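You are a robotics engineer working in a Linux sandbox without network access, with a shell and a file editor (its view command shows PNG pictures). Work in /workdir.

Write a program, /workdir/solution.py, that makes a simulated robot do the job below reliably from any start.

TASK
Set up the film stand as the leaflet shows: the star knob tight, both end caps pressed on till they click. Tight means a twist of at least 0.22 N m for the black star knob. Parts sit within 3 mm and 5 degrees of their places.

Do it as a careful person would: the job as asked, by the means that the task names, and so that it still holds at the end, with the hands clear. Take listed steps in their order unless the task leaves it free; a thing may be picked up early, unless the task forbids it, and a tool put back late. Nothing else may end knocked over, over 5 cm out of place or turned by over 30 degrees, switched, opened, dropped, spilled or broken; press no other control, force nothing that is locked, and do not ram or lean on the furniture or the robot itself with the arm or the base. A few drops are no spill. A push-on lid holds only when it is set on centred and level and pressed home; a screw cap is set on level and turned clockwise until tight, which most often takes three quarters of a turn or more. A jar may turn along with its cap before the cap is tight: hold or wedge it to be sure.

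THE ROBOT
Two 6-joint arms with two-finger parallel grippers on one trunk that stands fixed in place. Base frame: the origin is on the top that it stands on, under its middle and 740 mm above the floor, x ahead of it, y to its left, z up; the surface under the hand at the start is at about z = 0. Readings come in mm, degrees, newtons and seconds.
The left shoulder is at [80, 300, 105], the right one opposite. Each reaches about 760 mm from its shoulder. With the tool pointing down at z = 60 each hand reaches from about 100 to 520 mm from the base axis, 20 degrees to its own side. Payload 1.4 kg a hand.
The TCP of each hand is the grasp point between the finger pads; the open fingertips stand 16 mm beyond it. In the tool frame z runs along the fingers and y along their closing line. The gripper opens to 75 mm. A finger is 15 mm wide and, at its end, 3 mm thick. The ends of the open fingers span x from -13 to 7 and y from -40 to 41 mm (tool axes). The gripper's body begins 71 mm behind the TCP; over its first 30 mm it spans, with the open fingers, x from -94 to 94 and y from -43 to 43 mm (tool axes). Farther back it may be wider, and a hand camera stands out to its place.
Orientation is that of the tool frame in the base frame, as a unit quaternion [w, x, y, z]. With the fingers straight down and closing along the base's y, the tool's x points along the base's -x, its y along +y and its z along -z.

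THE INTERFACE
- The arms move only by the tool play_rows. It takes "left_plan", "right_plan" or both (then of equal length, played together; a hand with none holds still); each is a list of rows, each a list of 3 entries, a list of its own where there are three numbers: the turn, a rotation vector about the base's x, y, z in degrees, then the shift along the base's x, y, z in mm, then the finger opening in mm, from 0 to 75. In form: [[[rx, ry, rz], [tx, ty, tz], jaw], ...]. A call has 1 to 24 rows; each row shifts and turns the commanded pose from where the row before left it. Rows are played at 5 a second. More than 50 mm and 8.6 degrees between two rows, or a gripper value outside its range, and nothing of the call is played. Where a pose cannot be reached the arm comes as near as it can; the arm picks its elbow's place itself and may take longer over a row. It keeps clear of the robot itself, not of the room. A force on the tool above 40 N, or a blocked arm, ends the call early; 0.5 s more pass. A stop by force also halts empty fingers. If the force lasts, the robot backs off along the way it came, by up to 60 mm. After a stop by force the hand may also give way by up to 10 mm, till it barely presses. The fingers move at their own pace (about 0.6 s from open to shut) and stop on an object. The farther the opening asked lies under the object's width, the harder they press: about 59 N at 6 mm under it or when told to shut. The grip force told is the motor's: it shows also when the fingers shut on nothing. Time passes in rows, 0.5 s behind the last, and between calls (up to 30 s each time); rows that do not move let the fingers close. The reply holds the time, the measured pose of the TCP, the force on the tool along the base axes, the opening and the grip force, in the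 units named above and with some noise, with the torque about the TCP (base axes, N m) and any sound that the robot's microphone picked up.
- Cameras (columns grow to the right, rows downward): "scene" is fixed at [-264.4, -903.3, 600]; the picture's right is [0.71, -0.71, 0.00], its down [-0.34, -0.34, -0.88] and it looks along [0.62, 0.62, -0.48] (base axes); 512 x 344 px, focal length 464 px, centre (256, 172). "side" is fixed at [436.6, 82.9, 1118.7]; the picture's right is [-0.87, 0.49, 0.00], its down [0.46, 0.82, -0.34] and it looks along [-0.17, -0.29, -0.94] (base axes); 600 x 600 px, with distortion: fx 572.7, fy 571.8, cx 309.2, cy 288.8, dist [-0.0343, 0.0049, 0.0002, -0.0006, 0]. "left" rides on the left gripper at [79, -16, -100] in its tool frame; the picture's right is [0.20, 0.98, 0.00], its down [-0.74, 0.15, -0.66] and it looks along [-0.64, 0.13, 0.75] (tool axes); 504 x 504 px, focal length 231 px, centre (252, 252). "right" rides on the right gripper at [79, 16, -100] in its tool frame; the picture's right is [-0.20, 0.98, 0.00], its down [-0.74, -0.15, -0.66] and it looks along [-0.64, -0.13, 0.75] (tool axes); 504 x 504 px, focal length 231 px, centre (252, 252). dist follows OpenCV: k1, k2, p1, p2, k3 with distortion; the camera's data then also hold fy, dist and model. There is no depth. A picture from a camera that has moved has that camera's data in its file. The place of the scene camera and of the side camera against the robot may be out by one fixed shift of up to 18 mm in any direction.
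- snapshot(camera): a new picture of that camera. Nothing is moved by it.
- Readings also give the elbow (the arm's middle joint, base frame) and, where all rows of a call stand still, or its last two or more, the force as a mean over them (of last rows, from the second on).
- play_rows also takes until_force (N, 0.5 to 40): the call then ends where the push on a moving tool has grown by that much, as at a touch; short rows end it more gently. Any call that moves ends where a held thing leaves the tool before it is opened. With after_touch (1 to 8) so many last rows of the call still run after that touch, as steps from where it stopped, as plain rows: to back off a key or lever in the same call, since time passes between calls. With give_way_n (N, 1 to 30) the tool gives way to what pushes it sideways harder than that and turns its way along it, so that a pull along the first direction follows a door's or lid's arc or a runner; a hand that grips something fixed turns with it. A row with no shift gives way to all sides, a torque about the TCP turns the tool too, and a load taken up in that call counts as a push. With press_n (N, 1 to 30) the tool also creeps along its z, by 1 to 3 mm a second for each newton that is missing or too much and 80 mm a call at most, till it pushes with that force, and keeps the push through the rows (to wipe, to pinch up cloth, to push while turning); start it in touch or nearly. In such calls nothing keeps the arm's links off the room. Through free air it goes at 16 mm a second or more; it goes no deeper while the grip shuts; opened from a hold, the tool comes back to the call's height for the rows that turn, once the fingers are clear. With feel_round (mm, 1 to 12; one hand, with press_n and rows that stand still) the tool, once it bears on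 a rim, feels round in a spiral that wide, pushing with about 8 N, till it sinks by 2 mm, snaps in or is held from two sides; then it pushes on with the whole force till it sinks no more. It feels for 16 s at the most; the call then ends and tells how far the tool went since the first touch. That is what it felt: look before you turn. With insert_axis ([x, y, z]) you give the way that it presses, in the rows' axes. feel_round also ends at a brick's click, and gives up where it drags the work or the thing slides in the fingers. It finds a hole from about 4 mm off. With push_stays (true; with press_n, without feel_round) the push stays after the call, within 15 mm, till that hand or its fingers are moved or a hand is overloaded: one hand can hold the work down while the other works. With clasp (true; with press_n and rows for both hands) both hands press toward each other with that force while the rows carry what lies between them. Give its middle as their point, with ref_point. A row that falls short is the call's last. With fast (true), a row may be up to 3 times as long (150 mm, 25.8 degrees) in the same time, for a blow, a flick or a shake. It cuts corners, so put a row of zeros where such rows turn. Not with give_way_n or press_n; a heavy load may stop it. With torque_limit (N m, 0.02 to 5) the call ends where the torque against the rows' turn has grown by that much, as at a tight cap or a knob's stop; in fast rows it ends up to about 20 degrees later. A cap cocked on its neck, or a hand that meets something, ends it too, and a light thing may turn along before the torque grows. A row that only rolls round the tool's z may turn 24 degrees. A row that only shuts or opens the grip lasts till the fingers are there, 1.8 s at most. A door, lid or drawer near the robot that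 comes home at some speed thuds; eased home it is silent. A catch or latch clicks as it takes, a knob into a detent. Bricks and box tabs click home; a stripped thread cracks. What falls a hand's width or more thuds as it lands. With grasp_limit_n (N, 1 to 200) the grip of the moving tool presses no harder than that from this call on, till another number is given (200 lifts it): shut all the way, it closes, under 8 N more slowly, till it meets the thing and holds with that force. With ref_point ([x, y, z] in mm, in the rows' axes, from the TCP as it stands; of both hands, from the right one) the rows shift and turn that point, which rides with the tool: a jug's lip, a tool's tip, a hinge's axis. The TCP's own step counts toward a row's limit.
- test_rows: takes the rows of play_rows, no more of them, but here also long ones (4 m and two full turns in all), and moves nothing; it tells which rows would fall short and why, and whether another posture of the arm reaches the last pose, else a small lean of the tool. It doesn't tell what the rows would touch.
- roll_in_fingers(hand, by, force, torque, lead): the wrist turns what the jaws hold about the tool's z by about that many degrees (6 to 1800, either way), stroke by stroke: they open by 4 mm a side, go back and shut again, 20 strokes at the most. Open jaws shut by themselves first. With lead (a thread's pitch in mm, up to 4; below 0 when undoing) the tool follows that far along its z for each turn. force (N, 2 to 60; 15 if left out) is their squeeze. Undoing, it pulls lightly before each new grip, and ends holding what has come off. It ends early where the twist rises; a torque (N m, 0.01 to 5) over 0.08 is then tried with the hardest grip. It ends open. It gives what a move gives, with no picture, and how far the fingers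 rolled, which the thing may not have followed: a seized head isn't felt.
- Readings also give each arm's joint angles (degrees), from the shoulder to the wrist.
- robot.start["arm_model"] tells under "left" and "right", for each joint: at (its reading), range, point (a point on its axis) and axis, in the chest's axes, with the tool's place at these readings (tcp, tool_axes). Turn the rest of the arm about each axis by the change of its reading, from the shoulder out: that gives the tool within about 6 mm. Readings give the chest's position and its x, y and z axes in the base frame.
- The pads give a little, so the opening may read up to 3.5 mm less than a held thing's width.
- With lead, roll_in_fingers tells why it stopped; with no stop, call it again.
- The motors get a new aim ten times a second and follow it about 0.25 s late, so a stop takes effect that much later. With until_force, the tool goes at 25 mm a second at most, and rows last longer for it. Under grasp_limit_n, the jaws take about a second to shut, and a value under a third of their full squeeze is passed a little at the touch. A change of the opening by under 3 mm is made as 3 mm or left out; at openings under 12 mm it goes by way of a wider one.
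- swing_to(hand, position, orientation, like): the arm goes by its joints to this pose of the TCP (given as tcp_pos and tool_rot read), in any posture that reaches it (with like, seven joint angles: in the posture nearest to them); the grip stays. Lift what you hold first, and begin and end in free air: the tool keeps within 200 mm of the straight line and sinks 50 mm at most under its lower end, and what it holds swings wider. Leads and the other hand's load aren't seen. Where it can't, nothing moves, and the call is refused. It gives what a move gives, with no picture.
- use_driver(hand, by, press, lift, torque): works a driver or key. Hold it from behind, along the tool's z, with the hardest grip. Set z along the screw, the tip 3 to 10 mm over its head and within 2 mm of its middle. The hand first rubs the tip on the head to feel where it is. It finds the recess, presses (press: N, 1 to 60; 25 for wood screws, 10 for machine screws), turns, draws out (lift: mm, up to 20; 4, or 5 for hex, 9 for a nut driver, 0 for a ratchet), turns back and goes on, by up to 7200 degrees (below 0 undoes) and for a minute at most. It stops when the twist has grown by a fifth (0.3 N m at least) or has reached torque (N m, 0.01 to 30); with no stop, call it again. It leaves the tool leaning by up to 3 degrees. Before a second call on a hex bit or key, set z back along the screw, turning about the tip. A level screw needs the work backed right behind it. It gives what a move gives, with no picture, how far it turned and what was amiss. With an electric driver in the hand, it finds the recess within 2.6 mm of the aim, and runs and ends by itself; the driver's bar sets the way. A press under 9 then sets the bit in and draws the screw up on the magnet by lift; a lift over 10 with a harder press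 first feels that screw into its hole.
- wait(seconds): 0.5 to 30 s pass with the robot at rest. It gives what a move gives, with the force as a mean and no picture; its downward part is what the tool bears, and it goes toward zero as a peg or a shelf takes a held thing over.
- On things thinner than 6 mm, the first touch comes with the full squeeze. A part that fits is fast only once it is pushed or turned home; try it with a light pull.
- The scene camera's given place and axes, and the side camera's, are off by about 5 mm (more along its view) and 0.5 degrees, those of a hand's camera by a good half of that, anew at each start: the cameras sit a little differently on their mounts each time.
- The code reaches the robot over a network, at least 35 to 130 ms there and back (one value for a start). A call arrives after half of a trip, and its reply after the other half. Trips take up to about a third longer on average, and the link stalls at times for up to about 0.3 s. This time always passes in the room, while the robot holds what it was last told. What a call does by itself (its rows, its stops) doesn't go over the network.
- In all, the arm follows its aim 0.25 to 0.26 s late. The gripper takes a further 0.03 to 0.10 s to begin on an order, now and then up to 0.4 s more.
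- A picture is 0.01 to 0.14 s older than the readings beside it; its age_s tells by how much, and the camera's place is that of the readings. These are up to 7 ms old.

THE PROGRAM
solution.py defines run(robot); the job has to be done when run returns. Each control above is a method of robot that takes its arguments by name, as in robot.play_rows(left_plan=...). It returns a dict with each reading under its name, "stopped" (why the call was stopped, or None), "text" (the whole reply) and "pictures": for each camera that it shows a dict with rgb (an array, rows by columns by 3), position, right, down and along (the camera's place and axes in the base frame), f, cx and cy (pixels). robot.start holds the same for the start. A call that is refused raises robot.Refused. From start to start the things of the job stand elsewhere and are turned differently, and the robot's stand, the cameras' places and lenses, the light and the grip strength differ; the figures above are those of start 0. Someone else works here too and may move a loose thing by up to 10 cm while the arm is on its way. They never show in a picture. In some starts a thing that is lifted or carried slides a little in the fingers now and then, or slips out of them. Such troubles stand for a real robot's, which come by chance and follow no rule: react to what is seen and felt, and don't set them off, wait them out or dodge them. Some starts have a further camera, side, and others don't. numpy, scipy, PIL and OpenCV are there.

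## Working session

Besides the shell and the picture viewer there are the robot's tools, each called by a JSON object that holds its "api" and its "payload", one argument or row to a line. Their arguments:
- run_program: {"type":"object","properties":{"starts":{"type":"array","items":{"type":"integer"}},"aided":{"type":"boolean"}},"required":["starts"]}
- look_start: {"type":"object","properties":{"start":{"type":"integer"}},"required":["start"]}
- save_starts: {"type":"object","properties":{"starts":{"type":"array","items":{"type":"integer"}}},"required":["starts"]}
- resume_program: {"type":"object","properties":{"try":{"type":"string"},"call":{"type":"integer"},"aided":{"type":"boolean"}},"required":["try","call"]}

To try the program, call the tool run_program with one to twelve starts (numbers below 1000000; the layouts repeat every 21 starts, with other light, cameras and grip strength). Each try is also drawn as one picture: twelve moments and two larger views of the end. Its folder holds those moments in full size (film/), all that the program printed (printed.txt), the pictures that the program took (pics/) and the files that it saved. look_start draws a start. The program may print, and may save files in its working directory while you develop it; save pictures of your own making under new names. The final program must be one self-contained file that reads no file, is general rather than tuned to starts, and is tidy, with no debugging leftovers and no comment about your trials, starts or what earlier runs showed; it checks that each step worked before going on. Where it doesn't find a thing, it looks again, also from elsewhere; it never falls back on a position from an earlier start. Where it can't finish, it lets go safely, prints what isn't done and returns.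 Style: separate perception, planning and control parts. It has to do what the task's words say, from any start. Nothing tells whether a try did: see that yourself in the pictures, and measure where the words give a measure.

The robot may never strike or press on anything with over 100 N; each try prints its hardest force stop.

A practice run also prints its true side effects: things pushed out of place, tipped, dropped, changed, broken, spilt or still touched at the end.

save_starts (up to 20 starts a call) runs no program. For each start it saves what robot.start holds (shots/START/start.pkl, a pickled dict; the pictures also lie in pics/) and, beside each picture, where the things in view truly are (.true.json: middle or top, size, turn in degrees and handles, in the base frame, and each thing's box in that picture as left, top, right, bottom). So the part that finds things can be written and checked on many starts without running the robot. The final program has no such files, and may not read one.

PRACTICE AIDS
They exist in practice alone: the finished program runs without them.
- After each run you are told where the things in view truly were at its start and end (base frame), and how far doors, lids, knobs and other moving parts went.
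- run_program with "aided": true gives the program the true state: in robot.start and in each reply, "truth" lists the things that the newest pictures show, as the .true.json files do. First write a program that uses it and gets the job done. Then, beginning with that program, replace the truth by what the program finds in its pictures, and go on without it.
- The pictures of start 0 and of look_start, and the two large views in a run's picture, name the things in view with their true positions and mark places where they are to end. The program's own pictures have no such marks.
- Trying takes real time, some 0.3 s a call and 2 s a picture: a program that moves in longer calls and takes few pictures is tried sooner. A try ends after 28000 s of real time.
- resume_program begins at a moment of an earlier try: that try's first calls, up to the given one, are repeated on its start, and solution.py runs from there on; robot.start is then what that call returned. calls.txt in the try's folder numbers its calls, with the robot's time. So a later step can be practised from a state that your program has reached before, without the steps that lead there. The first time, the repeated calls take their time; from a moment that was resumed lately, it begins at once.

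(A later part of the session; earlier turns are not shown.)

View /workdir/view/a.png

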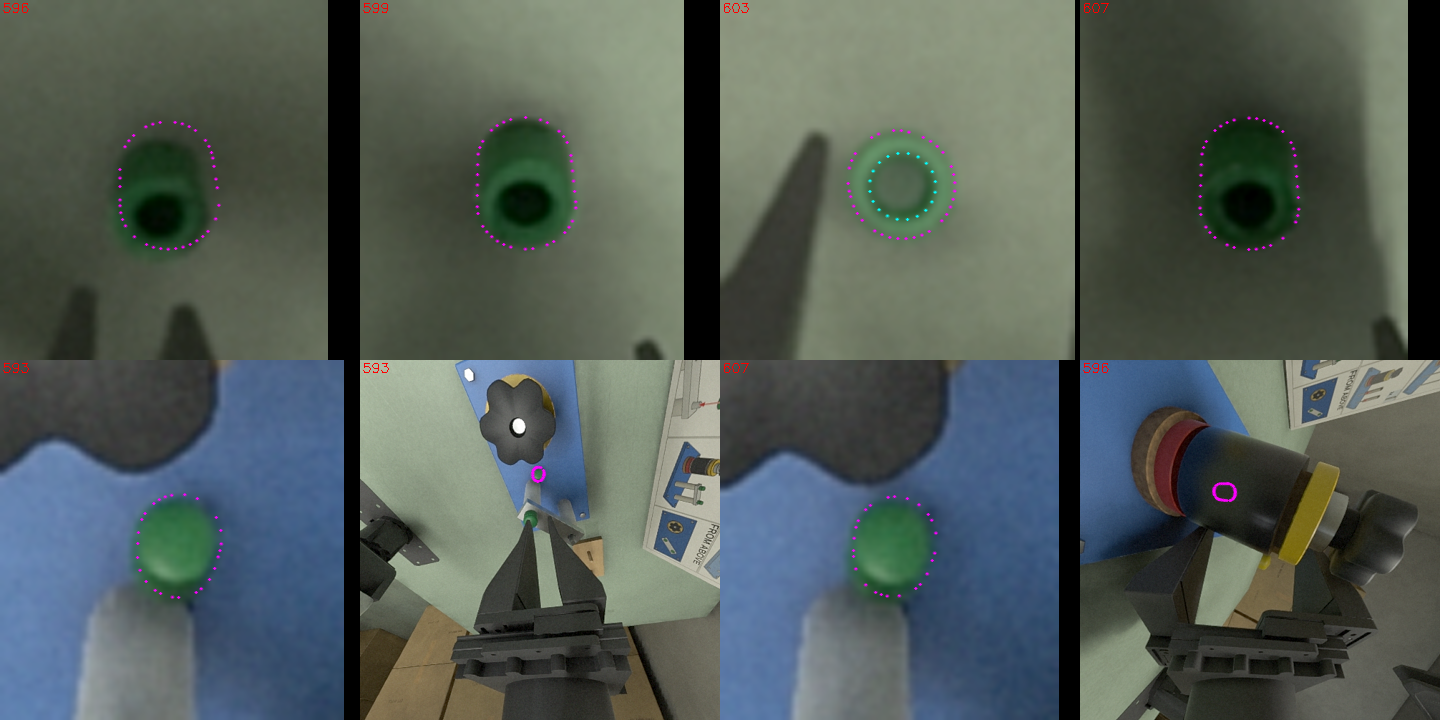

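```bash
cd /workdir; wc -l src/*; grep -n "is_reversed" -r src; cat mk.sh; cat build.py
```

```text
   172 src/s1_geometry.py
   328 src/s2_models.py
   255 src/s3_vision.py
   435 src/s4_scene.py
   515 src/s5_planning.py
   136 src/s6_control.py
   494 src/s7_task.py
  2335 total
src/s7_task.py:204:        if thing.kind is CAP and self.scene.is_reversed(picture, thing):
src/s4_scene.py:165:    def is_reversed(self, picture, cap):
cd /workdir; python build.py; cat sol.py $1 hooks.py > solution.py; python -c "import solution"
import glob,sys
def text(): return ''.join(open(f).read() for f in sorted(glob.glob('/workdir/src/s*.py')))
open('/workdir/sol.py','w').write(text())
```

```bash
cd /workdir; cat src/s4_scene.py
```

```text
# ======================================================================================
# Perception: calibration and the state of the table
# ======================================================================================

class Calibration:
    """A Kalman filter over the errors of both arms and the poses of some things.

    An arm's errors are six joint offsets, a nudge of the whole arm and a nudge of its camera. The whole arm is
    nudged about where the tool is in the home posture, and the joint offsets do not shift the tool there.
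    """

    HOME = vec(0, 25, 72, 83, 0, 0)
    USUAL_ERRORS = vec(0, 1.1, -0.6, 1, 0, 0, 0, 0, 0, 0, -1.1, 0, 0, 0, 0, 0, 0, 0)
    ARM_ERRORS = spread(0.8, 0.4, 0.7, 2.5, 1.7, 2, 2, 2.5, 2.5, 0.25, 0.25, 0.1, 2.3, 2.3, 2.3, 0.25, 0.25, 0.25)
    PICTURE_ERRORS = spread(0.06, 0.08, *[0.06] * 4, 0.1, 0.1, 0.1, 0, 0, 0, 0.1, 0.1, 0.1, 0.03, 0.03, 0.03)
    SHAPE_ERRORS = spread(0.2, 0.2, 0.2, 0.15, 0.15, 0.15)

    def __init__(self):
        self.errors = {hand: self.USUAL_ERRORS.copy() for hand in HANDS}
        self.things = []
        self.cov = block_diag(self.ARM_ERRORS, self.ARM_ERRORS)

    def offset(self, hand, errors):
        read, true = forward(hand, [self.HOME, self.HOME + errors[:6]])[:, :3, 3]
        return nudge(shift(read), errors[6:12]) @ shift(-true)

    def links(self, hand, joints, extra=0):
        """Where the arm's links truly are at these readings. The upper arm stays on its base."""
        errors = self.errors[hand] + extra
        offset, (upper, *others) = self.offset(hand, errors), link_poses(hand, joints + errors[:6])
        return [upper] + [offset @ link for link in others]

    def tool(self, hand, joints):
        return self.links(hand, joints)[3]

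    def joints(self, hand, poses, margin=2.0):
        """The readings at which the tool truly has these poses; NaN where out of reach."""
        errors = self.errors[hand]
        joints = solve_joints(hand, inverse(self.offset(hand, errors)) @ poses) - errors[:6]
        return within_limits(hand, joints, margin)

    def camera(self, picture, extra=0):
        mount = nudge(CAMERA_MOUNT[picture.hand], (self.errors[picture.hand] + extra)[12:])
        return self.links(picture.hand, picture.joints, extra)[3] @ mount

    def span(self, owner):
        if owner in HANDS:
            return slice(0, 18) if owner == "left" else slice(18, 36)
        first = 36 + 6 * self.things.index(owner)
        return slice(first, first + 6)

    def track(self, thing, cov):
        """Starts to follow a thing from its present pose: the stand for good, a part in place of the last."""
        self.things = self.things[:1] + [thing]
        size = self.span(thing).start
        self.cov = block_diag(self.cov[:size, :size], cov)

    def slopes(self, picture, pose):
        """How a pose seems to move in a picture with each of the arm's errors."""
        camera = self.camera(picture)
        return np.array([difference(camera @ inverse(self.camera(picture, step)) @ pose, pose)
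                         for step in np.eye(18) * 0.01]).T * 100

    def doubt(self, picture, pose, thing=None, in_hand=False):
        """How a pose as seen in a picture depends on the filter's state, and its covariance."""
        slopes = self.slopes(picture, pose)
        if in_hand:
            slopes[:, :12] = 0
        rows = np.zeros((6, len(self.cov)))
        rows[:, self.span(picture.hand)] = slopes
        if thing:
            rows[:, self.span(thing)] = np.eye(6)
        return rows, rows @ self.cov @ rows.T + slopes @ self.PICTURE_ERRORS @ slopes.T + self.SHAPE_ERRORS

    def learn(self, rows, cov, pose, fit):
        """Takes in a fit that was made from the prior (pose, cov), unless it is far-fetched."""
        step, weights = difference(fit.pose, pose), np.linalg.inv(cov)
        if step @ weights @ step > 40:
            return False
        gain = self.cov @ rows.T @ weights
        change = gain @ step
        self.cov = self.cov - gain @ (cov - fit.cov) @ gain.T
        for hand in HANDS:
            self.errors[hand] += change[self.span(hand)]
        for thing in self.things:
            thing.pose = nudge(thing.pose, change[self.span(thing)])
        return True


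def table_tone(pictures):
    """The table's greenness and warmth in a camera: the commonest tone among the pale greens."""
    tones = np.vstack([picture.tones()[:220:4, ::4].reshape(-1, 3) for picture in pictures])
    tones = tones[tones[:, 0] > np.log(70), 1:]
    counts, greens, warms = np.histogram2d(*tones.T, [np.arange(0.08, 0.33, 0.01), np.arange(-0.25, 0.3, 0.02)])
    row, column = np.unravel_index(ndimage.uniform_filter(counts, 5, mode="constant").argmax(), counts.shape)
    tone = vec(greens[row], warms[column])
    for _ in range(3):
        near = tones[np.all(np.abs(tones - tone) < (0.03, 0.06), 1)]
        tone = np.median(near, 0) if len(near) else tone
    return tone


class Scene:
    """What is known of the table: the stand, the leaflet, the wall, the parts and the free room."""

    def __init__(self):
        self.calibration = Calibration()
        self.tones = {}
        self.stand = self.leaflet = self.wall = None
        self.things, self.traces, self.phantoms = [], [], []

    def solids(self, without=(), also=()):
        """The convex bodies of all that stands on the table, each with its pose."""
        shapes = [(ROBOT_FEET, np.eye(4)), (LEAFLET_BULK, self.leaflet.pose)]
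        shapes += [(t.kind.shape, t.pose) for t in (self.stand, *self.things, *also) if t not in without]
        return [(solid, pose) for shape, pose in shapes for solid in shape.solids]

    def view(self, picture, without=(), held=()):
        """A picture with all that may hide things in it; held things come as (kind, pose in the tool)."""
        tool, jaw = self.calibration.tool(picture.hand, picture.joints), round(picture.jaw)
        screens = [(fingers(jaw), tool, 1.2), (palm(jaw), tool, 2.0), (ROBOT_FEET, np.eye(4), 0.0)]
        screens += [(kind.shape, tool @ pose, 1.5) for kind, pose in held]
        if self.leaflet and self.leaflet not in without:
            screens.append((LEAFLET_BULK, self.leaflet.pose, 2.0))
        screens += [(thing.kind.shape, thing.pose, 1.0) for thing in [self.stand] + self.things
                    if thing and thing not in without]
        return View(picture, self.calibration.camera(picture), self.tones[picture.hand], screens)

    def calibrate_on_fingers(self, picture):
        tool, jaw = self.calibration.tool(picture.hand, picture.joints), round(picture.jaw, 1)
        view = View(picture, self.calibration.camera(picture), self.tones[picture.hand], [(palm(round(jaw)), tool, 2.0)])
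        rows, cov = self.calibration.doubt(picture, tool, in_hand=True)
        fit = fit_pose(view, fingers(jaw), "black", tool, cov)
        return fit.support > 0.5 and self.calibration.learn(rows, cov, tool, fit)

    def observe(self, picture, thing, held=()):
        """Refines a tracked thing and the calibration by a picture. Gives the fit if it is sound."""
        view = self.view(picture, without=[thing], held=held)
        if view.open_to(thing.inside).mean() < 0.1:
            return None
        rows, cov = self.calibration.doubt(picture, thing.pose, thing)
        fit = fit_pose(view, thing.kind.shape, thing.kind.colour, thing.pose, cov)
        if fit.support < 0.55 or fit.count < 25:
            return None
        seen = inverse(view.camera) @ fit.pose
        if not self.calibration.learn(rows, cov, thing.pose, fit):
            return None
        fit.pose = self.calibration.camera(picture) @ seen
        return fit

    def check(self, picture, thing, cov, height=0):
        """Fits a thing near its believed pose, or a height above it; None if too little of it can be seen."""
        view, pose = self.view(picture, without=[thing]), raised(thing.pose, height)
        fit = fit_pose(view, thing.kind.shape, thing.kind.colour, pose, cov + self.calibration.doubt(picture, pose)[1])
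        return fit if fit.count >= 20 and fit.share > 0.3 else None

    def see_on_post(self, picture, thing, depth):
        """The sound fits of a thing at its seat and at the top of its post, which is `depth` higher."""
        play = spread(0.6, 0.6, 4, 0.3, 0.3, 25 if thing.kind is KNOB else 0.5)
        fits = [self.check(picture, thing, play, height) for height in (0, depth)]
        return [fit for fit in fits if fit and fit.support > 0.55]

    def is_reversed(self, picture, cap):
        """Whether a cap's dark hole shows at the wrong end, or not at the right one. Its outline does not tell."""
        view = self.view(picture, without=[cap])
        eye = apply(inverse(cap.pose), view.camera[:3, 3])
        shows_top = eye[2] > 0
        rings = apply(cap.pose, np.array([circle(radius, CAP.height * shows_top) for radius in (1.5, 6.3)]))
        middle, edge = np.median(sample(picture.tones(), view.pixels(rings))[..., 0], 1)
        return abs(eye[2]) > norm(eye) / 2 and view.open_to(rings[0]).all() and (middle < edge - 0.65) == shows_top

    def review(self, picture, but=None):
        """Corrects the places of the loose things near the camera, and forgets those that are gone."""
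        for thing in [t for t in self.things if not t.fitted and t is not but]:
            if self.range_to(picture, thing.middle) > 330:
                continue
            fit = self.check(picture, thing, thing.play(3, 0.7, 3))
            if fit and fit.share > 0.7 and fit.support > 0.65 and fit.quality > 0.3:
                thing.pose = fit.pose
                self.settle(thing)
            elif fit and fit.share > 0.7 and fit.support < 0.45 and fit.tint < 0.12:
                self.lose(thing, thing.place)

    def lose(self, thing, where):
        """Notes that a thing's place is no longer known, and where to look for it first."""
        self.things = [other for other in self.things if other is not thing]
        self.traces.append(where)

    def see_load(self, picture, kind, pose):
        """Finds a held thing near its believed pose in the tool, or farther off if it has clearly slid or tilted."""
        view, tool = self.view(picture), self.calibration.tool(picture.hand, picture.joints)
        axes, pose = block_diag(tool[:3, :3], tool[:3, :3]), tool @ pose
        doubt = self.calibration.doubt(picture, pose, in_hand=True)[1]
        firm = spread(1.5, 0.3, 1.5, 0.4, 1.5, 0.4)
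        loose = spread(5, 0.5, 5, 1, 8, 6 if kind.symmetry else 1)
        fits = [fit_pose(view, kind.shape, kind.colour, pose, axes @ firm @ axes.T + doubt)]
        fits += [fit_pose(view, kind.shape, kind.colour, raised(pose, -slide), axes @ loose @ axes.T + doubt)
                 for slide in np.arange(0, 0.6 * kind.height, 12)]
        fit = max(fits, key=lambda fit: fit.support + 0.1 * (fit is fits[0])
                  - angle_between(fit.pose[:3, 2], pose[:3, 2]) / 70)
        return fit if fit.support > 0.5 else None

    def sight(self, picture, points, without=()):
        """How well a picture shows each point, from 0 to 1."""
        view = self.view(picture, without)
        return view.open_to(points) * np.minimum(1, (280 / norm(points - view.camera[:3, 3])) ** 2)

    def find_stand(self, pictures):
        """Tries each patch of blue as the stand, and calibrates both arms on the best."""
        best = Fit(None, None)
        for picture in pictures:
            view = self.view(picture)
            count, labels = cv2.connectedComponents(cv2.erode(view.mask("blue"), None).astype(np.uint8))
            for label in np.flatnonzero(np.bincount(labels.ravel())[1:] > 1200) + 1:
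                points = view.ground(np.argwhere(labels == label)[::5, ::-1].astype(float), 11)
                middle, sides, yaw = cv2.minAreaRect(points[:, :2].astype(np.float32))
                if not (90 < min(sides) < 170 and 170 < max(sides) < 290 and norm(vec(*middle)) < 750):
                    continue
                for half_turn in (0, 180):
                    pose = shift(*middle, 0) @ turn(2, yaw + half_turn + 90 * (sides[0] > sides[1]))
                    cov = self.calibration.doubt(picture, pose)[1] + spread(8, 8, 1, 0.1, 0.1, 3)
                    fit = fit_pose(view, STAND.shape, "blue", pose, cov)
                    if fit.quality * fit.share > best.quality * best.share:
                        best, best_picture = fit, picture
        if best.quality * best.share < 0.45:
            return False
        self.stand = Thing(STAND, shift(*best.pose[:2, 3], 0) @ turn(2, heading(best.pose[:, 0])))
        self.calibration.track(self.stand, spread(15, 15, 0.2, 0.05, 0.05, 3))
        for picture in sorted(pictures, key=lambda p: (p is not best_picture, self.range_to(p, self.stand.place))):
            if self.view(picture, [self.stand]).open_to(apply(self.stand.pose, STAND.shape.corners[:8])).mean() > 0.45:
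                self.observe(picture, self.stand)
        return True

    def range_to(self, picture, point):
        return norm(self.calibration.camera(picture)[:3, 3] - point)

    def find_leaflet(self, pictures):
        """The leaflet stands behind the stand; its paper must fill the board in all pictures."""
        views = [self.view(picture) for picture in pictures]
        spans = np.linspace(-0.98, 0.98, 12), np.linspace(0.02, 0.98, 9)
        board = np.array([(210 * u, -96 + 139 * v, 265 * v) for u in spans[0] for v in spans[1]])
        fringe = np.array([(u, -96 + 139 * v, 265 * v) for u in (-228, 228) for v in spans[1]]
                          + [(210 * u, y, z) for u in spans[0] for y, z in ((-112, 0), (52, 280))])

        def agreement(poses):
            total = 0
            for view in views:
                paper = cv2.morphologyEx(view.mask("paper"), cv2.MORPH_CLOSE, np.ones((9, 9)))[:260] * 2 - 1
                paper = cv2.copyMakeBorder(paper[1:, 1:], 1, 1, 1, 1, cv2.BORDER_CONSTANT)
                total = total + sample(paper, view.pixels(apply(poses, board))).mean(1)
                total = total - 0.5 * sample(np.maximum(paper, 0), view.pixels(apply(poses, fringe))).mean(1)
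            return total

        pose, random = self.stand.pose @ shift(260, 0, 0) @ turn(2, -90), np.random.default_rng(0)
        for scatter in (60, 25, 10, 4):
            poses = np.array([nudge(pose, step * scatter * vec(1, 1, 0, 0, 0, 0.15))
                              for step in random.standard_normal((500, 6))] + [pose])
            pose = poses[agreement(poses).argmax()]
        fits = [fit_pose(view, LEAFLET.shape, "paper", pose, spread(6, 6, 1, 0.3, 0.3, 1.5)) for view in views]
        fits = [fit for fit in fits if fit.quality > 0.35 and fit.share > 0.4]
        step = np.median([difference(fit.pose, pose) for fit in fits] or np.zeros((1, 6)), 0)
        self.leaflet = Thing(LEAFLET, nudge(pose, step * vec(1, 1, 0, 0, 0, 1)))

    def near_table(self, points):
        """Within the arms' reach, clear of their feet and this side of the wall."""
        reach = np.min([norm((points - arm_base(hand))[..., :2]) for hand in HANDS], 0)
        return (reach > 105) & (reach < 780) & (points[..., 0] > -120) & (self.wall_distance(points) > 10)

    def wall_distance(self, points):
        return self.wall - points @ self.stand.pose[:3, 0]

    def floor_height(self, thing):
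        """The height of what is under a thing's middle."""
        eye = vec(*thing.middle[:2], max(thing.bottom, 6) + 9)
        drops = [solid.entry(apply(inverse(pose), eye), -pose[2:3, :3], 0.6)[0] for solid, pose in self.solids([thing])]
        return eye[2] - min([eye[2]] + [drop for drop in drops if drop > 0])

    def clearance(self, thing, move=0):
        """How far a thing is from the nearest other one, or would be after a move."""
        skin = apply(thing.pose, thing.kind.shape.skin(4)) + move
        return min(solid.distance(apply(inverse(pose), skin)).min() for solid, pose in self.solids([thing]))

    def settle(self, thing):
        """Sets a thing's pose to the nearest in which it can rest, unless it leans or hangs on something."""
        pose = max(thing.ends, key=lambda end: end[2, 2])
        angle = min((rest for rest, _ in thing.kind.rests), key=lambda rest: abs(rest - thing.angle))
        floor, rest = self.floor_height(thing), thing.kind.resting(angle)
        thing.askew = (abs(angle - thing.angle) > 5 or thing.bottom > floor + 12) and self.clearance(thing) < 6
        if not thing.askew:
            axis = 2 if angle % 180 else 0
            pose = shift(*thing.middle[:2], floor) @ turn(2, heading(pose[:, axis]) - heading(rest[:, axis])) @ rest
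        thing.pose = pose

    def patches(self, view, kind):
        """The pixels of each patch of a kind's colour that is not yet accounted for."""
        pixels = np.argwhere(cv2.morphologyEx(view.mask(kind.colour), cv2.MORPH_OPEN, np.ones((2, 2)))[::2, ::2])
        pixels = pixels[:, ::-1] * 2.0
        points = view.ground(pixels, kind.height * 0.6)
        near = (norm(points - view.camera[:3, 3]) < 700) & self.near_table(points)
        pixels, points = pixels[near], points[near]
        keep = (self.view(view.picture, [self.stand]).open_to(points)
                & view.open_to(view.ground(pixels, 0.3 * kind.height + 13)))
        marks = np.zeros(view.picture.raw[::2, ::2].shape[:2], np.uint8)
        marks[tuple(pixels[keep, ::-1].astype(int).T // 2)] = 1
        count, labels = cv2.connectedComponents(marks)
        patches = [np.argwhere(labels == label)[:, ::-1] * 2.0 for label in range(1, count)]
        return [patch for patch in patches if len(patch) >= 4]

    def lay(self, view, kind, patch, angle, level):
        """A thing that rests at an angle from upright, lengthwise along a patch seen at a share of its height."""
        rest, floor = kind.resting(angle), 0
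        for _ in range(2):
            points = view.ground(patch, floor + 2 * level * Thing(kind, rest).middle[2])[:, :2]
            yaw = heading(np.linalg.svd(points - points.mean(0), full_matrices=False)[2][0])
            thing = Thing(kind, shift(*points.mean(0), floor) @ turn(2, yaw) @ rest)
            floor = self.floor_height(thing)
        return thing

    def guesses(self, view, kind, patch, angle, leaning):
        """Things at an angle from upright that might show as a patch.

        A patch that is too big may be several things, one that is too small just a thing's top.
        """
        whole = self.lay(view, kind, patch, angle, 0.57)
        outline = view.pixels(apply(whole.pose, kind.shape.corners)).astype(np.float32)
        ratio = 4 * len(patch) / max(1.0, cv2.contourArea(cv2.convexHull(outline)))
        if not (0.25 if angle else 0.12) < ratio < 8:
            return
        starts = patch[np.linspace(0, len(patch) - 1, round(ratio) if ratio > 1.7 else 1).astype(int)]
        groups = vq(patch, kmeans(patch, starts)[0])[0]
        for group, level in itertools.product(np.unique(groups), [0.57] + [1] * (ratio < 0.7 and kind is ROLLER)):
            thing = self.lay(view, kind, patch[groups == group], angle, level)
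            for yaw in range(0, 180 if kind.two_ended else 360, 45) if angle % 180 else [0]:
                yield Thing(kind, turned(thing.pose, thing.middle, yaw))
                if leaning and self.clearance(thing) < 12:
                    yield Thing(kind, turned(thing.pose, thing.middle, yaw), askew=True)

    def confirm(self, guess, views):
        """Follows a guess through the views, nearest first. Gives the thing, rated by its best views."""
        thing, kind, marks, weights = replace(guess), guess.kind, [0.0], [600.0 ** -2 / 4]
        cov = thing.play(3, 2, 4)
        for view in sorted(views, key=lambda v: norm(v.camera[:3, 3] - guess.place)):
            if len(marks) > 5 or view.open_to(thing.inside).mean() < 0.6:
                continue
            blur = self.calibration.doubt(view.picture, thing.pose)[1] * 0.3 + spread(1, 1, 0.5, 0.1, 0.1, 0.3)
            fit = fit_pose(view, kind.shape, kind.colour, thing.pose, cov + blur)
            marks.append(fit.quality)
            weights.append(norm(view.camera[:3, 3] - guess.place) ** -2)
            if fit.quality > 0.5:
                gain = cov @ np.linalg.inv(cov + blur)
                thing.pose = nudge(thing.pose, gain @ difference(fit.pose, thing.pose))
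                cov = cov - gain @ (cov + blur - fit.cov) @ gain.T
        if thing.askew:
            afloat = 3 + abs(self.clearance(thing)) + max(0, -thing.bottom)
        else:
            afloat = abs(thing.bottom - self.floor_height(thing))
        refuted = sum(other.kind is kind and norm(other.middle - thing.middle) < 30 for other in self.phantoms)
        thing.quality = np.average(marks, weights=weights) - 0.012 * afloat - 0.1 * refuted
        return thing

    def candidates(self, kind, fresh, views, fallen):
        found = []
        for view, (angle, _) in itertools.product(fresh, kind.rests if fallen else kind.rests[:1]):
            for patch in self.patches(view, kind):
                for guess in self.guesses(view, kind, patch, angle, fallen):
                    if not fallen and any(norm(t.middle - guess.middle) < 15 and t.quality > 0.65 for t in found):
                        continue
                    doubt = 4 + 0.2 * max(kind.shape.radius, kind.height / 2)
                    fit = fit_pose(view, kind.shape, kind.colour, guess.pose, guess.play(doubt, 2.5, 20))
                    if fit.quality > 0.5 and fit.share > 0.5 and not any(
                            norm(difference(t.pose, fit.pose)) < 4 for t in found):
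                        found.append(self.confirm(replace(guess, pose=fit.pose), views))
        return found

    def loose(self):
        """The parts that are still to be fitted."""
        return [thing for thing in self.things if not thing.fitted and thing.kind is not HOLDER]

    def missing(self):
        return [kind for kind in LOOSE_KINDS if sum(t.kind is kind for t in self.things) < kind.count]

    def find_parts(self, fresh, pictures=None, fallen=True):
        """Looks in the fresh pictures for all that is missing, and confirms it in all the pictures. Gives the finds.

        What is found first hides its pixels from a second round.
        """
        pictures, known = pictures or fresh, len(self.things)
        for least in (0.62, 0.5):
            views, before = [self.view(picture) for picture in pictures], len(self.things)
            if least > 0.5 or before > known:
                found = [thing for kind in self.missing()
                         for thing in self.candidates(kind, views[-len(fresh):], views, fallen)]
            for thing in sorted(found, key=lambda t: -t.quality):
                if thing.quality < least or thing.kind not in self.missing() or any(map(thing.overlaps, self.things)):
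                    continue
                if any(other.kind.colour == thing.kind.colour for other in self.things[before:]):
                    thing = self.confirm(thing, [self.view(picture) for picture in pictures])
                if thing.quality > least:
                    self.things.append(thing)
            for thing in self.things[known:]:
                self.settle(thing)
        return self.things[known:]

    def reconsider(self, thing, pictures):
        """Replaces a thing by what close pictures show at or near its place, if they show one of its kind."""
        self.things.remove(thing)
        views = [self.view(picture) for picture in pictures]
        found = [self.confirm(thing, views)] + self.candidates(thing.kind, views, views, fallen=True)
        found = [new for new in found if norm(new.middle - thing.middle) < 150 and new.quality > 0.56
                 and not any(map(new.overlaps, self.things))]
        if not found:
            self.phantoms.append(thing)
            self.lose(thing, thing.place)
            return
        new = max(found, key=lambda new: new.quality)
        if new.kind is CAP and angle_between(new.pose[:3, 2], thing.pose[:3, 2]) > 120:
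            new.pose = new.reversed  # a cap's outline can't overrule what is known of its open end
        self.things.append(new)
        self.settle(new)

    def map_table(self, pictures):
        """Notes where bare table is seen, and from that how far off the wall is."""
        self.cells = np.stack(np.meshgrid(np.arange(-150, 950, 5.0), np.arange(-900, 900, 5.0), [0.0],
                                          indexing="ij"), -1)[:, :, 0]
        self.bare = np.zeros(self.cells.shape[:2], bool)
        for picture in pictures:
            view = self.view(picture)
            seen = sample(cv2.erode(view.mask("table"), None), view.pixels(self.cells)) > 0.9
            seen &= (norm(self.cells - view.camera[:3, 3]) < 800) & picture.inside(view.pixels(self.cells))
            self.bare |= seen
        patches = ndimage.label(ndimage.binary_opening(self.bare, iterations=2))[0]
        main = patches == np.bincount(patches[patches > 0]).argmax()
        self.wall = np.percentile(self.cells[main] @ self.stand.pose[:3, 0], 99.8)
```

```bash
cd /workdir; cat src/s7_task.py
```

```text
# ======================================================================================
# The task
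# ======================================================================================

@contextmanager
def reported_setback():
    """A setback ends the block, but not the job."""
    try:
        yield
    except Setback as setback:
        print(f"Setback: {setback}.")


class Job:
    HOVER, MOST_SLIDE, ATTEMPTS = 11, 9, 10
    STROKE, THREAD_LEAD, THREAD_START, TIGHT = 120, 1.5, 8, 0.45

    def __init__(self, robot):
        self.robot, self.scene = robot, Scene()
        self.calibration, self.planner = self.scene.calibration, Planner(self.scene)
        self.arms = {hand: Arm(robot, hand, self.calibration) for hand in HANDS}

    # ---------------------------------------------------------------- moving

    def route(self, arm, posture):
        """A free way for an arm to a posture, by way of its rest if need be."""
        for stops in ([arm.joints, posture], [arm.joints, self.planner.rests[arm.hand], posture]):
            legs = [self.planner.route(arm.hand, a, b, arm.jaw, arm.load) for a, b in zip(stops, stops[1:])]
            if all(legs):
                return sum(legs, [])
        raise Setback(f"the {arm.hand} arm has no free way")

    def travel(self, arm, posture):
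        arm.follow(self.route(arm, posture))

    def go(self, arm, posture):
        """Takes an arm through free air to a posture, once the other one is at rest."""
        for other in self.arms.values():
            if other is not arm and np.abs(other.joints - self.planner.rests[other.hand]).max() > 4:
                self.rest(other)
        self.travel(arm, posture)

    def rest(self, arm):
        self.travel(arm, self.planner.rests[arm.hand])

    def go_above(self, arm, option):
        self.go(arm, self.planner.above(arm.hand, option))

    # ---------------------------------------------------------------- looking round

    def draw_in(self, arm, picture):
        """Takes a hand from its start up to its perch, clear of the stand's posts and the leaflet."""
        red, green, blue = cv2.split(balanced(picture.raw[:200], picture.cast))
        if ((blue > 1.55 * red) & (blue > 1.15 * green)).mean() > 0.1:
            arm.glide(raised(arm.tool, np.clip(153 - arm.tool[2, 3], 0, 35)))
        else:
            arm.glide(shift(-50, 28 * HANDS[arm.hand], 0) @ arm.tool)
        arm.follow([perch(arm.joints[0], arm.joints[5])])
        arm.jaw = 10.0
        arm.follow([perch(0, HANDS[arm.hand] * 90)])

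    def sweep(self, arm, stops):
        """Pictures from the perch; each stop is a yaw and a roll of the hand toward the other arm."""
        pictures, inward = [], -HANDS[arm.hand]
        for yaw, roll in stops:
            posture = perch(inward * yaw, inward * roll)
            if self.scene.wall is None or self.planner.gaps(arm.hand, posture[None], arm.jaw) > 20:
                with reported_setback():
                    arm.follow([posture] if self.scene.wall is None else self.route(arm, posture))
                    pictures.append(arm.picture())
        return pictures

    def survey(self):
        """Looks over the table between the arms first, and outward once it is known where the wall is."""
        scene, pictures = self.scene, []
        first = {hand: arm.picture(self.robot.start) for hand, arm in self.arms.items()}
        for hand, arm in self.arms.items():
            self.draw_in(arm, first[hand])
        for hand, arm in self.arms.items():
            own = self.sweep(arm, ((0, -90), (25, -90), (50, -90), (75, -90), (60, 90), (35, 90), (10, 90)))
            scene.tones[hand] = table_tone(own)
            scene.calibrate_on_fingers(first[hand])
            pictures += own
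        if not scene.find_stand(pictures):
            for arm in self.arms.values():
                pictures += self.sweep(arm, ((45, 0), (20, 45), (20, -45), (0, -110), (0, 110), (0, 0)))
            if not scene.find_stand(pictures):
                raise Stuck("the stand was not found")
        scene.find_leaflet(pictures)
        scene.map_table(pictures)
        self.planner.choose_rests()
        for arm in self.arms.values():
            pictures += self.sweep(arm, ((-15, 90), (-40, 90), (-65, 90), (-25, -90)))
            self.rest(arm)
        scene.map_table(pictures)
        scene.find_parts(pictures, fallen=False)
        with reported_setback():
            self.search(pictures)

    def look(self, postures_of, order, earlier):
        """Takes a picture from the first new posture that an arm can get to, in the order given. May give None."""
        used = [(it.hand, it.joints) for it in (*self.arms.values(), *earlier)]
        blanks = [arm.blank_picture(joints) for hand, arm in self.arms.items() for joints in postures_of(hand)
                  if all(np.abs(joints - other).max() > 4 for whose, other in used if whose == hand)]
        for blank in order(blanks):
            arm = self.arms[blank.hand]
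            if self.planner.route(arm.hand, arm.joints, blank.joints, arm.jaw):
                self.go(arm, blank.joints)
                return arm.picture()
        return None

    def look_at(self, points, weights, without=(), earlier=()):
        """Takes the picture that shows most of the weighted points."""
        order = partial(self.planner.best_views, points=points, weights=weights, without=without)
        picture = self.look(self.planner.lookouts, order, earlier)
        if not picture:
            raise Setback("there is no place to look from")
        return picture

    def inspect(self, thing):
        """Looks at a thing from close by and from two sides, and finds it anew: this tells how it lies."""
        pictures = []
        for _ in range(2):
            order = partial(self.planner.best_close_ups, thing=thing, earlier=pictures)
            pictures += filter(None, [self.look(partial(self.planner.close_ups, thing=thing), order, pictures)])
        if pictures or thing.quality < 0.68:
            self.scene.reconsider(thing, pictures)

    def search(self, pictures=(), most=12):
        """Looks for missing parts: first where they were lost, then where the table was seen least."""
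        scene, pictures = self.scene, list(pictures)
        points = scene.cells[::6, ::6].reshape(-1, 3) + 15 * UP
        points = points[scene.near_table(points)]
        reach = np.min([norm(points - arm_base(hand)) for hand in HANDS], 0)
        weights = np.clip((720 - reach) / 100, 0, 1)
        weights *= 0.03 + sum(np.exp(-(norm((points - trace)[:, :2]) / 150) ** 2) for trace in scene.traces)
        for fresh in [pictures[:]] * bool(pictures) + [None] * most:
            if set(scene.missing()) <= {HOLDER}:
                break
            if not fresh:
                fresh = [self.look_at(points, weights, earlier=pictures)]
                scene.review(fresh[0])
                pictures += fresh
            for picture in fresh:
                weights *= 1 - 0.9 * scene.sight(picture, points)
            for thing in scene.find_parts(fresh, pictures):
                self.inspect(thing)
        scene.traces.clear()

    def find(self, kind):
        """The parts of a kind that are still to be fitted."""
        def known():
            return [thing for thing in self.scene.loose() if thing.kind is kind]

        if self.scene.traces or not known():
            self.search(most=16)
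        if not known():
            raise Stuck(f"the {kind.name} was not found")
        return known()

    # ---------------------------------------------------------------- taking and leaving

    def take(self, way):
        """Looks at a thing from above and again from close by, grips it and lifts it."""
        arm, thing, kind, pick = self.arms[way.hand], way.thing, way.thing.kind, way.pick
        thing.pose = turned(pick.pose, thing.middle, -way.grip.skew) @ inverse(way.grip.pose)
        hold = inverse(thing.pose) @ pick.pose
        self.planner.failed_picks.append(pick.pose)
        arm.jaw = kind.opening
        self.go_above(arm, pick)
        self.calibration.track(thing, thing.play(6, 1, 4))
        self.scene.review(self.watch(arm, thing), but=thing)
        tool = thing.pose @ hold
        if self.scene.traces or np.isinf(self.planner.tighter.tighter.rate(
                arm.hand, tool[None], np.outer((0, 0.5, 1), pick.away), kind.opening, [thing])).any():
            raise Setback(f"the {kind.name} can't be taken as planned")
        arm.glide(shift(0.36 * pick.away) @ tool)
        self.watch(arm, thing)
        arm.glide(thing.pose @ hold, stride=5, until_force=12)
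        if norm(difference(arm.tool, thing.pose @ hold)[:3]) < 5:
            arm.grip(0.0)
        width = np.ptp(apply(inverse(way.grip.pose), kind.shape.corners)[:, 1])
        if not 0.55 * width < arm.width < width + 8:
            arm.grip(kind.opening)
            arm.leave(pick.away)
            self.scene.lose(thing, thing.place)
            raise Setback(f"the fingers did not get the {kind.name}")
        pose = inverse(arm.tool) @ turned(thing.pose, thing.middle, way.grip.skew)
        arm.load = Load(thing, shift(0, -apply(pose, UP * hold[2, 3])[1], 0) @ pose, arm.width)
        arm.clicked = False
        self.scene.things.remove(thing)
        self.planner.failed_picks.clear()
        arm.leave(pick.away)
        self.mind_load(arm)

    def watch(self, arm, thing):
        """Takes a picture and corrects a thing's pose by it. Gives the picture."""
        picture = arm.picture()
        if not self.scene.observe(picture, thing):
            self.scene.lose(thing, thing.place)
            raise Setback(f"the {thing.kind.name} is not where it was")
        if thing.kind is CAP and self.scene.is_reversed(picture, thing):
            thing.pose = thing.reversed
            raise Setback(f"the {thing.kind.name} lies the other way round")
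        return picture

    def find_load(self, arm, picture):
        """Updates how the held thing sits in the fingers. Gives how far it has slid or turned; None if unseen."""
        fit, before = self.scene.see_load(picture, arm.load.thing.kind, arm.load.pose), arm.load.pose
        if not fit:
            return None
        arm.load.pose = inverse(self.calibration.tool(arm.hand, picture.joints)) @ fit.pose
        return max(norm(arm.load.pose[:3, 3] - before[:3, 3]), angle_between(arm.load.pose[:3, 2], before[:3, 2]))

    def mind_load(self, arm):
        """Makes sure that the held thing has not slid in the fingers."""
        before = arm.load.pose
        if (self.find_load(arm, arm.picture()) or 0) > self.MOST_SLIDE:
            raise Setback(f"the {arm.load.thing.kind.name} has slid in the fingers")
        arm.load.pose = before

    def carry(self, arm, option):
        """Brings the held thing above its place, with a look at it before the last stretch."""
        *route, goal = self.route(arm, self.planner.above(arm.hand, option))
        last = ([arm.joints] + route)[-1]
        length = norm(np.diff(forward(arm.hand, [last, goal])[:, :3, 3], axis=0))[0]
        route += [goal + (last - goal) * 80 / length] if length > 110 else []
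        if route:
            arm.follow(route)
            self.mind_load(arm)
        arm.follow([goal])

    def tool_for(self, arm, goal):
        """The tool's pose that brings the held thing to a goal, turned no more than it has to be."""
        spin = heading((inverse(goal) @ arm.tool @ arm.load.pose)[:, 0])
        if arm.load.thing.kind is TIE_BAR:
            spin -= wrap(spin, 180)
        return goal @ turn(2, spin) @ inverse(arm.load.pose)

    def let_go(self, arm, pose, lift):
        thing, arm.load = arm.load.thing, None
        arm.grip(thing.kind.opening)
        thing.pose = pose
        self.scene.things.append(thing)
        arm.leave(UP * lift)

    def set_down(self, arm, option, in_doubt=False):
        """Puts the held thing on the table, and looks at it closely unless it is sure to stand upright."""
        thing = arm.load.thing
        self.go_above(arm, option)
        self.find_load(arm, arm.picture())
        thing.pose = arm.tool @ arm.load.pose
        goal = raised(option.pose, max(arm.tool[2, 3] - thing.bottom - option.pose[2, 3] - 1, -3))
        arm.glide(raised(goal, 10), rest=0)
        arm.glide(goal, stride=4, until_force=8)
        self.let_go(arm, arm.tool @ arm.load.pose, self.planner.PICK_LIFT)
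        in_doubt |= thing.angle > 8
        self.scene.settle(thing)
        thing.stay = True
        if in_doubt:
            self.inspect(thing)

    def drag(self, thing):
        """Pulls a thing that can't be gripped where it is toward the open."""
        way, planned = self.planner.drag(thing), thing.middle
        if not way:
            self.scene.phantoms.append(thing)
            self.scene.lose(thing, thing.place)
            raise Setback(f"there is no way to bring the {thing.kind.name} to its place")
        arm = self.arms[way.hand]
        self.go_above(arm, way.touch)
        self.calibration.track(thing, thing.play(6, 1, 4))
        self.watch(arm, thing)
        arm.grip(0.0)
        for height in (14, 5):
            arm.glide(shift(thing.middle - planned + height * UP) @ way.touch.pose)
        arm.press(5)
        start = arm.tool
        arm.glide(shift(way.move) @ start, stride=4, press_n=5, insert_axis=[0, 0, -1])
        for _ in range(2):
            arm.leave(UP * 25)
        thing.pose = shift(*(arm.tool - start)[:2, 3], 0) @ thing.pose
        self.calibration.track(thing, thing.play(10, 1, 15))
        self.watch(arm, thing)

    # ---------------------------------------------------------------- fitting

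    def aim(self, arm, step):
        """Looks at the held thing and the stand together. Gives the tool's pose that seats the thing."""
        picture = arm.picture()
        slide = self.find_load(arm, picture)
        if slide is None or slide > self.MOST_SLIDE:
            raise Setback(f"the {step.kind.name} does not sit well in the fingers")
        stand = self.scene.observe(picture, self.scene.stand, held=[(step.kind, arm.load.pose)])
        self.find_load(arm, picture)
        return self.tool_for(arm, (stand or self.scene.stand).pose @ step.pose)

    def sunk(self, arm, step, seated):
        """How far the held thing's foot is below the top of its post."""
        return step.depth + seated[2, 3] - arm.tool[2, 3]

    def find_post(self, arm, step):
        """Lowers the held thing onto its post. Gives the tool's pose that seats it.

        A touch on the post's top tells how far off the camera judged the thing's distance to be.
        If making up for that does not help, the hand feels round for the hole.
        """
        arm.glide(raised(self.aim(arm, step), step.depth + 7))
        seated = self.aim(arm, step)
        for attempt in range(3):
            for height in (4.5, 2.5):
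                arm.glide(raised(seated, step.depth + height), rest=0)
            arm.glide(raised(seated, step.depth - 8), stride=2, until_force=8)
            if attempt == 2 and self.sunk(arm, step, seated) < 4.5:
                arm.press(5, feel_round=5)
                seated = shift(*(arm.tool - seated)[:2, 3], 0) @ seated
            sunk = self.sunk(arm, step, seated)
            if self.start_thread(arm) if step.kind is KNOB else sunk > 4.5:
                return seated
            ray = apply(arm.tool, arm.load.pose[:3, 3] - CAMERA_MOUNT[arm.hand][:3, 3]) - arm.tool[:3, 3]
            if attempt == 0:
                seated = shift(ray / ray[2] * -np.clip(sunk, -2.5, 2.5)) @ seated
            arm.glide(raised(seated, step.depth + 7), stride=5)
            if attempt == 1:
                seated = self.aim(arm, step)
        raise Setback(f"the {step.kind.name} does not go on its post")

    def start_thread(self, arm):
        """Turns the knob under a light push, then tries it with a light pull. Tells whether it holds."""
        start, axis = arm.tool, (arm.tool @ arm.load.pose)[:3, 3]
        arc = turned(start, axis, np.linspace(0, self.STROKE, 17))
        arm.trace(arc[1:], press_n=5, insert_axis=[0, 0, -1], torque_limit=0.4)
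        low = arm.tool
        arm.glide(raised(low, 9), stride=3, until_force=8)
        if arm.tool[2, 3] - low[2, 3] < 4:
            return True
        arm.trace([raised(pose, 6) for pose in arc[::-1]])
        return False

    def tighten(self, arm, step, seated):
        """Screws the knob down stroke by stroke, until the twist has grown well beyond that of free turning."""
        axis, free_twists = (self.scene.stand.pose @ step.pose)[:3, 3], [0.0]
        load, arm.load = arm.load, None
        for stroke in range(30):
            start = raised(seated, max(0.0, self.THREAD_START - stroke * self.THREAD_LEAD * self.STROKE / 360))
            arc = turned(start, axis, np.linspace(0, self.STROKE, 17))
            arm.grip(64)
            arm.trace(arc[::-1])
            arm.grip(0.0)
            if abs(arm.width - load.width) > 8:
                break
            if arm.trace(arc[1:], torque_limit=0.2):
                free_twists.append(arm.twist)
                continue
            angle = wrap(heading(start[:, 0]) - heading(arm.tool[:, 0]))
            arc = [arm.as_read(pose) for pose in turned(start, axis, np.arange(angle, self.STROKE + 4, 4))]
            for before, after in zip(arc, arc[1:]):
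                arm.play([after], rest=3, start=before)
                if arm.twist > self.TIGHT + np.median(free_twists):
                    arm.load = load
                    return
        arm.grip(64)
        raise Stuck("the knob does not get tight")

    def press_home(self, arm, seated):
        """Presses a cap on, harder each time, until it clicks."""
        arm.glide(seated, stride=4, until_force=8)
        for force in (12, 17, 22):
            if not arm.clicked:
                arm.press(force)
        if not arm.clicked:
            raise Setback("the cap does not click")

    def is_down(self, step, thing, picture=None):
        """Tells by sight, from elsewhere too if need be, whether a part has gone down to its seat.

        If it has not, it is noted as lying on top of its post, or as lost.
        """
        weights, fits = np.ones(len(thing.inside)), []
        for _ in range(3):
            picture = picture or self.look_at(thing.inside, weights, [thing])
            fits += self.scene.see_on_post(picture, thing, step.depth)
            if any(abs(fit.pose[2, 3] - thing.place[2]) < 3 for fit in fits):
                return True
            weights *= 1 - 0.9 * self.scene.sight(picture, thing.inside, [thing])
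            picture = None
        high = [fit for fit in fits if fit.pose[2, 3] > step.post[2] - 30]
        if high:
            thing.pose = max(high, key=lambda fit: fit.support).pose
            self.scene.settle(thing)
        else:
            self.scene.lose(thing, thing.place)
        return False

    def fit(self, step):
        """Does one step of the leaflet, by way of the table if no single grip will do."""
        seat = Seat(self.scene.stand.pose @ step.pose, step.depth + self.HOVER, step.slide,
                    twist=self.STROKE * (step.kind is KNOB), on_post=True)
        for _ in range(8):
            things = self.find(step.kind)
            way = (self.planner.precaution() or self.planner.next_transfer(things, seat)
                   or self.planner.tighter.next_transfer(things, seat))
            if not way:
                self.drag(things[0])
                continue
            arm = self.arms[way.hand]
            self.take(way)
            if way.seat is not seat:
                self.set_down(arm, way.place)
                continue
            self.carry(arm, way.place)
            seated = self.find_post(arm, step)
            if step.kind is KNOB:
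                self.tighten(arm, step, way.place.pose)
            elif step.kind is CAP:
                self.press_home(arm, seated)
            else:
                drop = seat.rise - way.place.away[2]
                arm.glide(raised(seated, min(drop, step.depth - self.sunk(arm, step, seated))), stride=5, until_force=8)
            self.let_go(arm, self.scene.stand.pose @ step.pose, self.sunk(arm, step, seated) + self.HOVER)
            way.thing.fitted = self.is_down(step, way.thing, arm.picture())
            if not way.thing.fitted:
                raise Setback(f"the {step.kind.name} is not seen in its place")
            return
        raise Setback(f"the {step.kind.name} gets no nearer to its place")

    # ---------------------------------------------------------------- setbacks and the end

    def recover(self):
        """Gets the hands empty and up from the table."""
        for arm in self.arms.values():
            if arm.load and arm.width < 5:
                self.scene.lose(arm.load.thing, arm.tool[:3, 3])
                arm.load = None
            if not arm.load and not arm.jaw:
                arm.grip(min(75.0, arm.width + 15))
            if arm.tool[2, 3] < 170:
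                arm.leave(UP * 40, until_force=15)
            if arm.load:
                self.unload(arm)

    def unload(self, arm):
        """Puts the held thing on a free place, or else lowers it onto whatever is under it."""
        self.find_load(arm, arm.picture())
        option, thing = self.planner.set_aside(arm.hand, arm.joints, arm.load), arm.load.thing
        if option:
            self.set_down(arm, option, in_doubt=True)
        else:
            arm.leave(UP * (20 - arm.tool[2, 3]), stride=5, until_force=8)
            self.let_go(arm, arm.tool @ arm.load.pose, self.planner.PICK_LIFT)
            self.scene.lose(thing, thing.place)

    def fell_into_place(self, step):
        """Looks on the post for a part that was lost over it. The knob and the caps need more than to fall there."""
        thing = Thing(step.kind, self.scene.stand.pose @ step.pose)
        nearest = min((norm((trace - thing.place)[:2]) for trace in self.scene.traces), default=0)
        if step.kind in self.scene.missing() and nearest < 50:
            self.scene.things.append(thing)
            thing.fitted = self.is_down(step, thing) and step.kind not in (KNOB, CAP)
        return thing.fitted

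    def insist(self, step):
        for attempt in range(self.ATTEMPTS):
            with reported_setback():
                if attempt:
                    self.recover()
                if not (attempt and self.fell_into_place(step)):
                    self.fit(step)
                return
        raise Stuck(f"the {step.kind.name} could not be fitted")

    def withdraw(self):
        """Leaves nothing in the hands and takes them clear."""
        for _ in range(4):
            with reported_setback():
                self.recover()
                for arm in self.arms.values():
                    self.rest(arm)
                return


def run(robot):
    job, steps = Job(robot), list(STEPS)
    try:
        job.survey()
        while steps:
            job.insist(steps[0])
            steps.pop(0)
    except (Stuck, Setback) as trouble:
        print(f"Can't finish: {trouble}. Not fitted: {', '.join(step.kind.name for step in steps)}.")
    if job.scene.wall is not None:
        job.withdraw()
```

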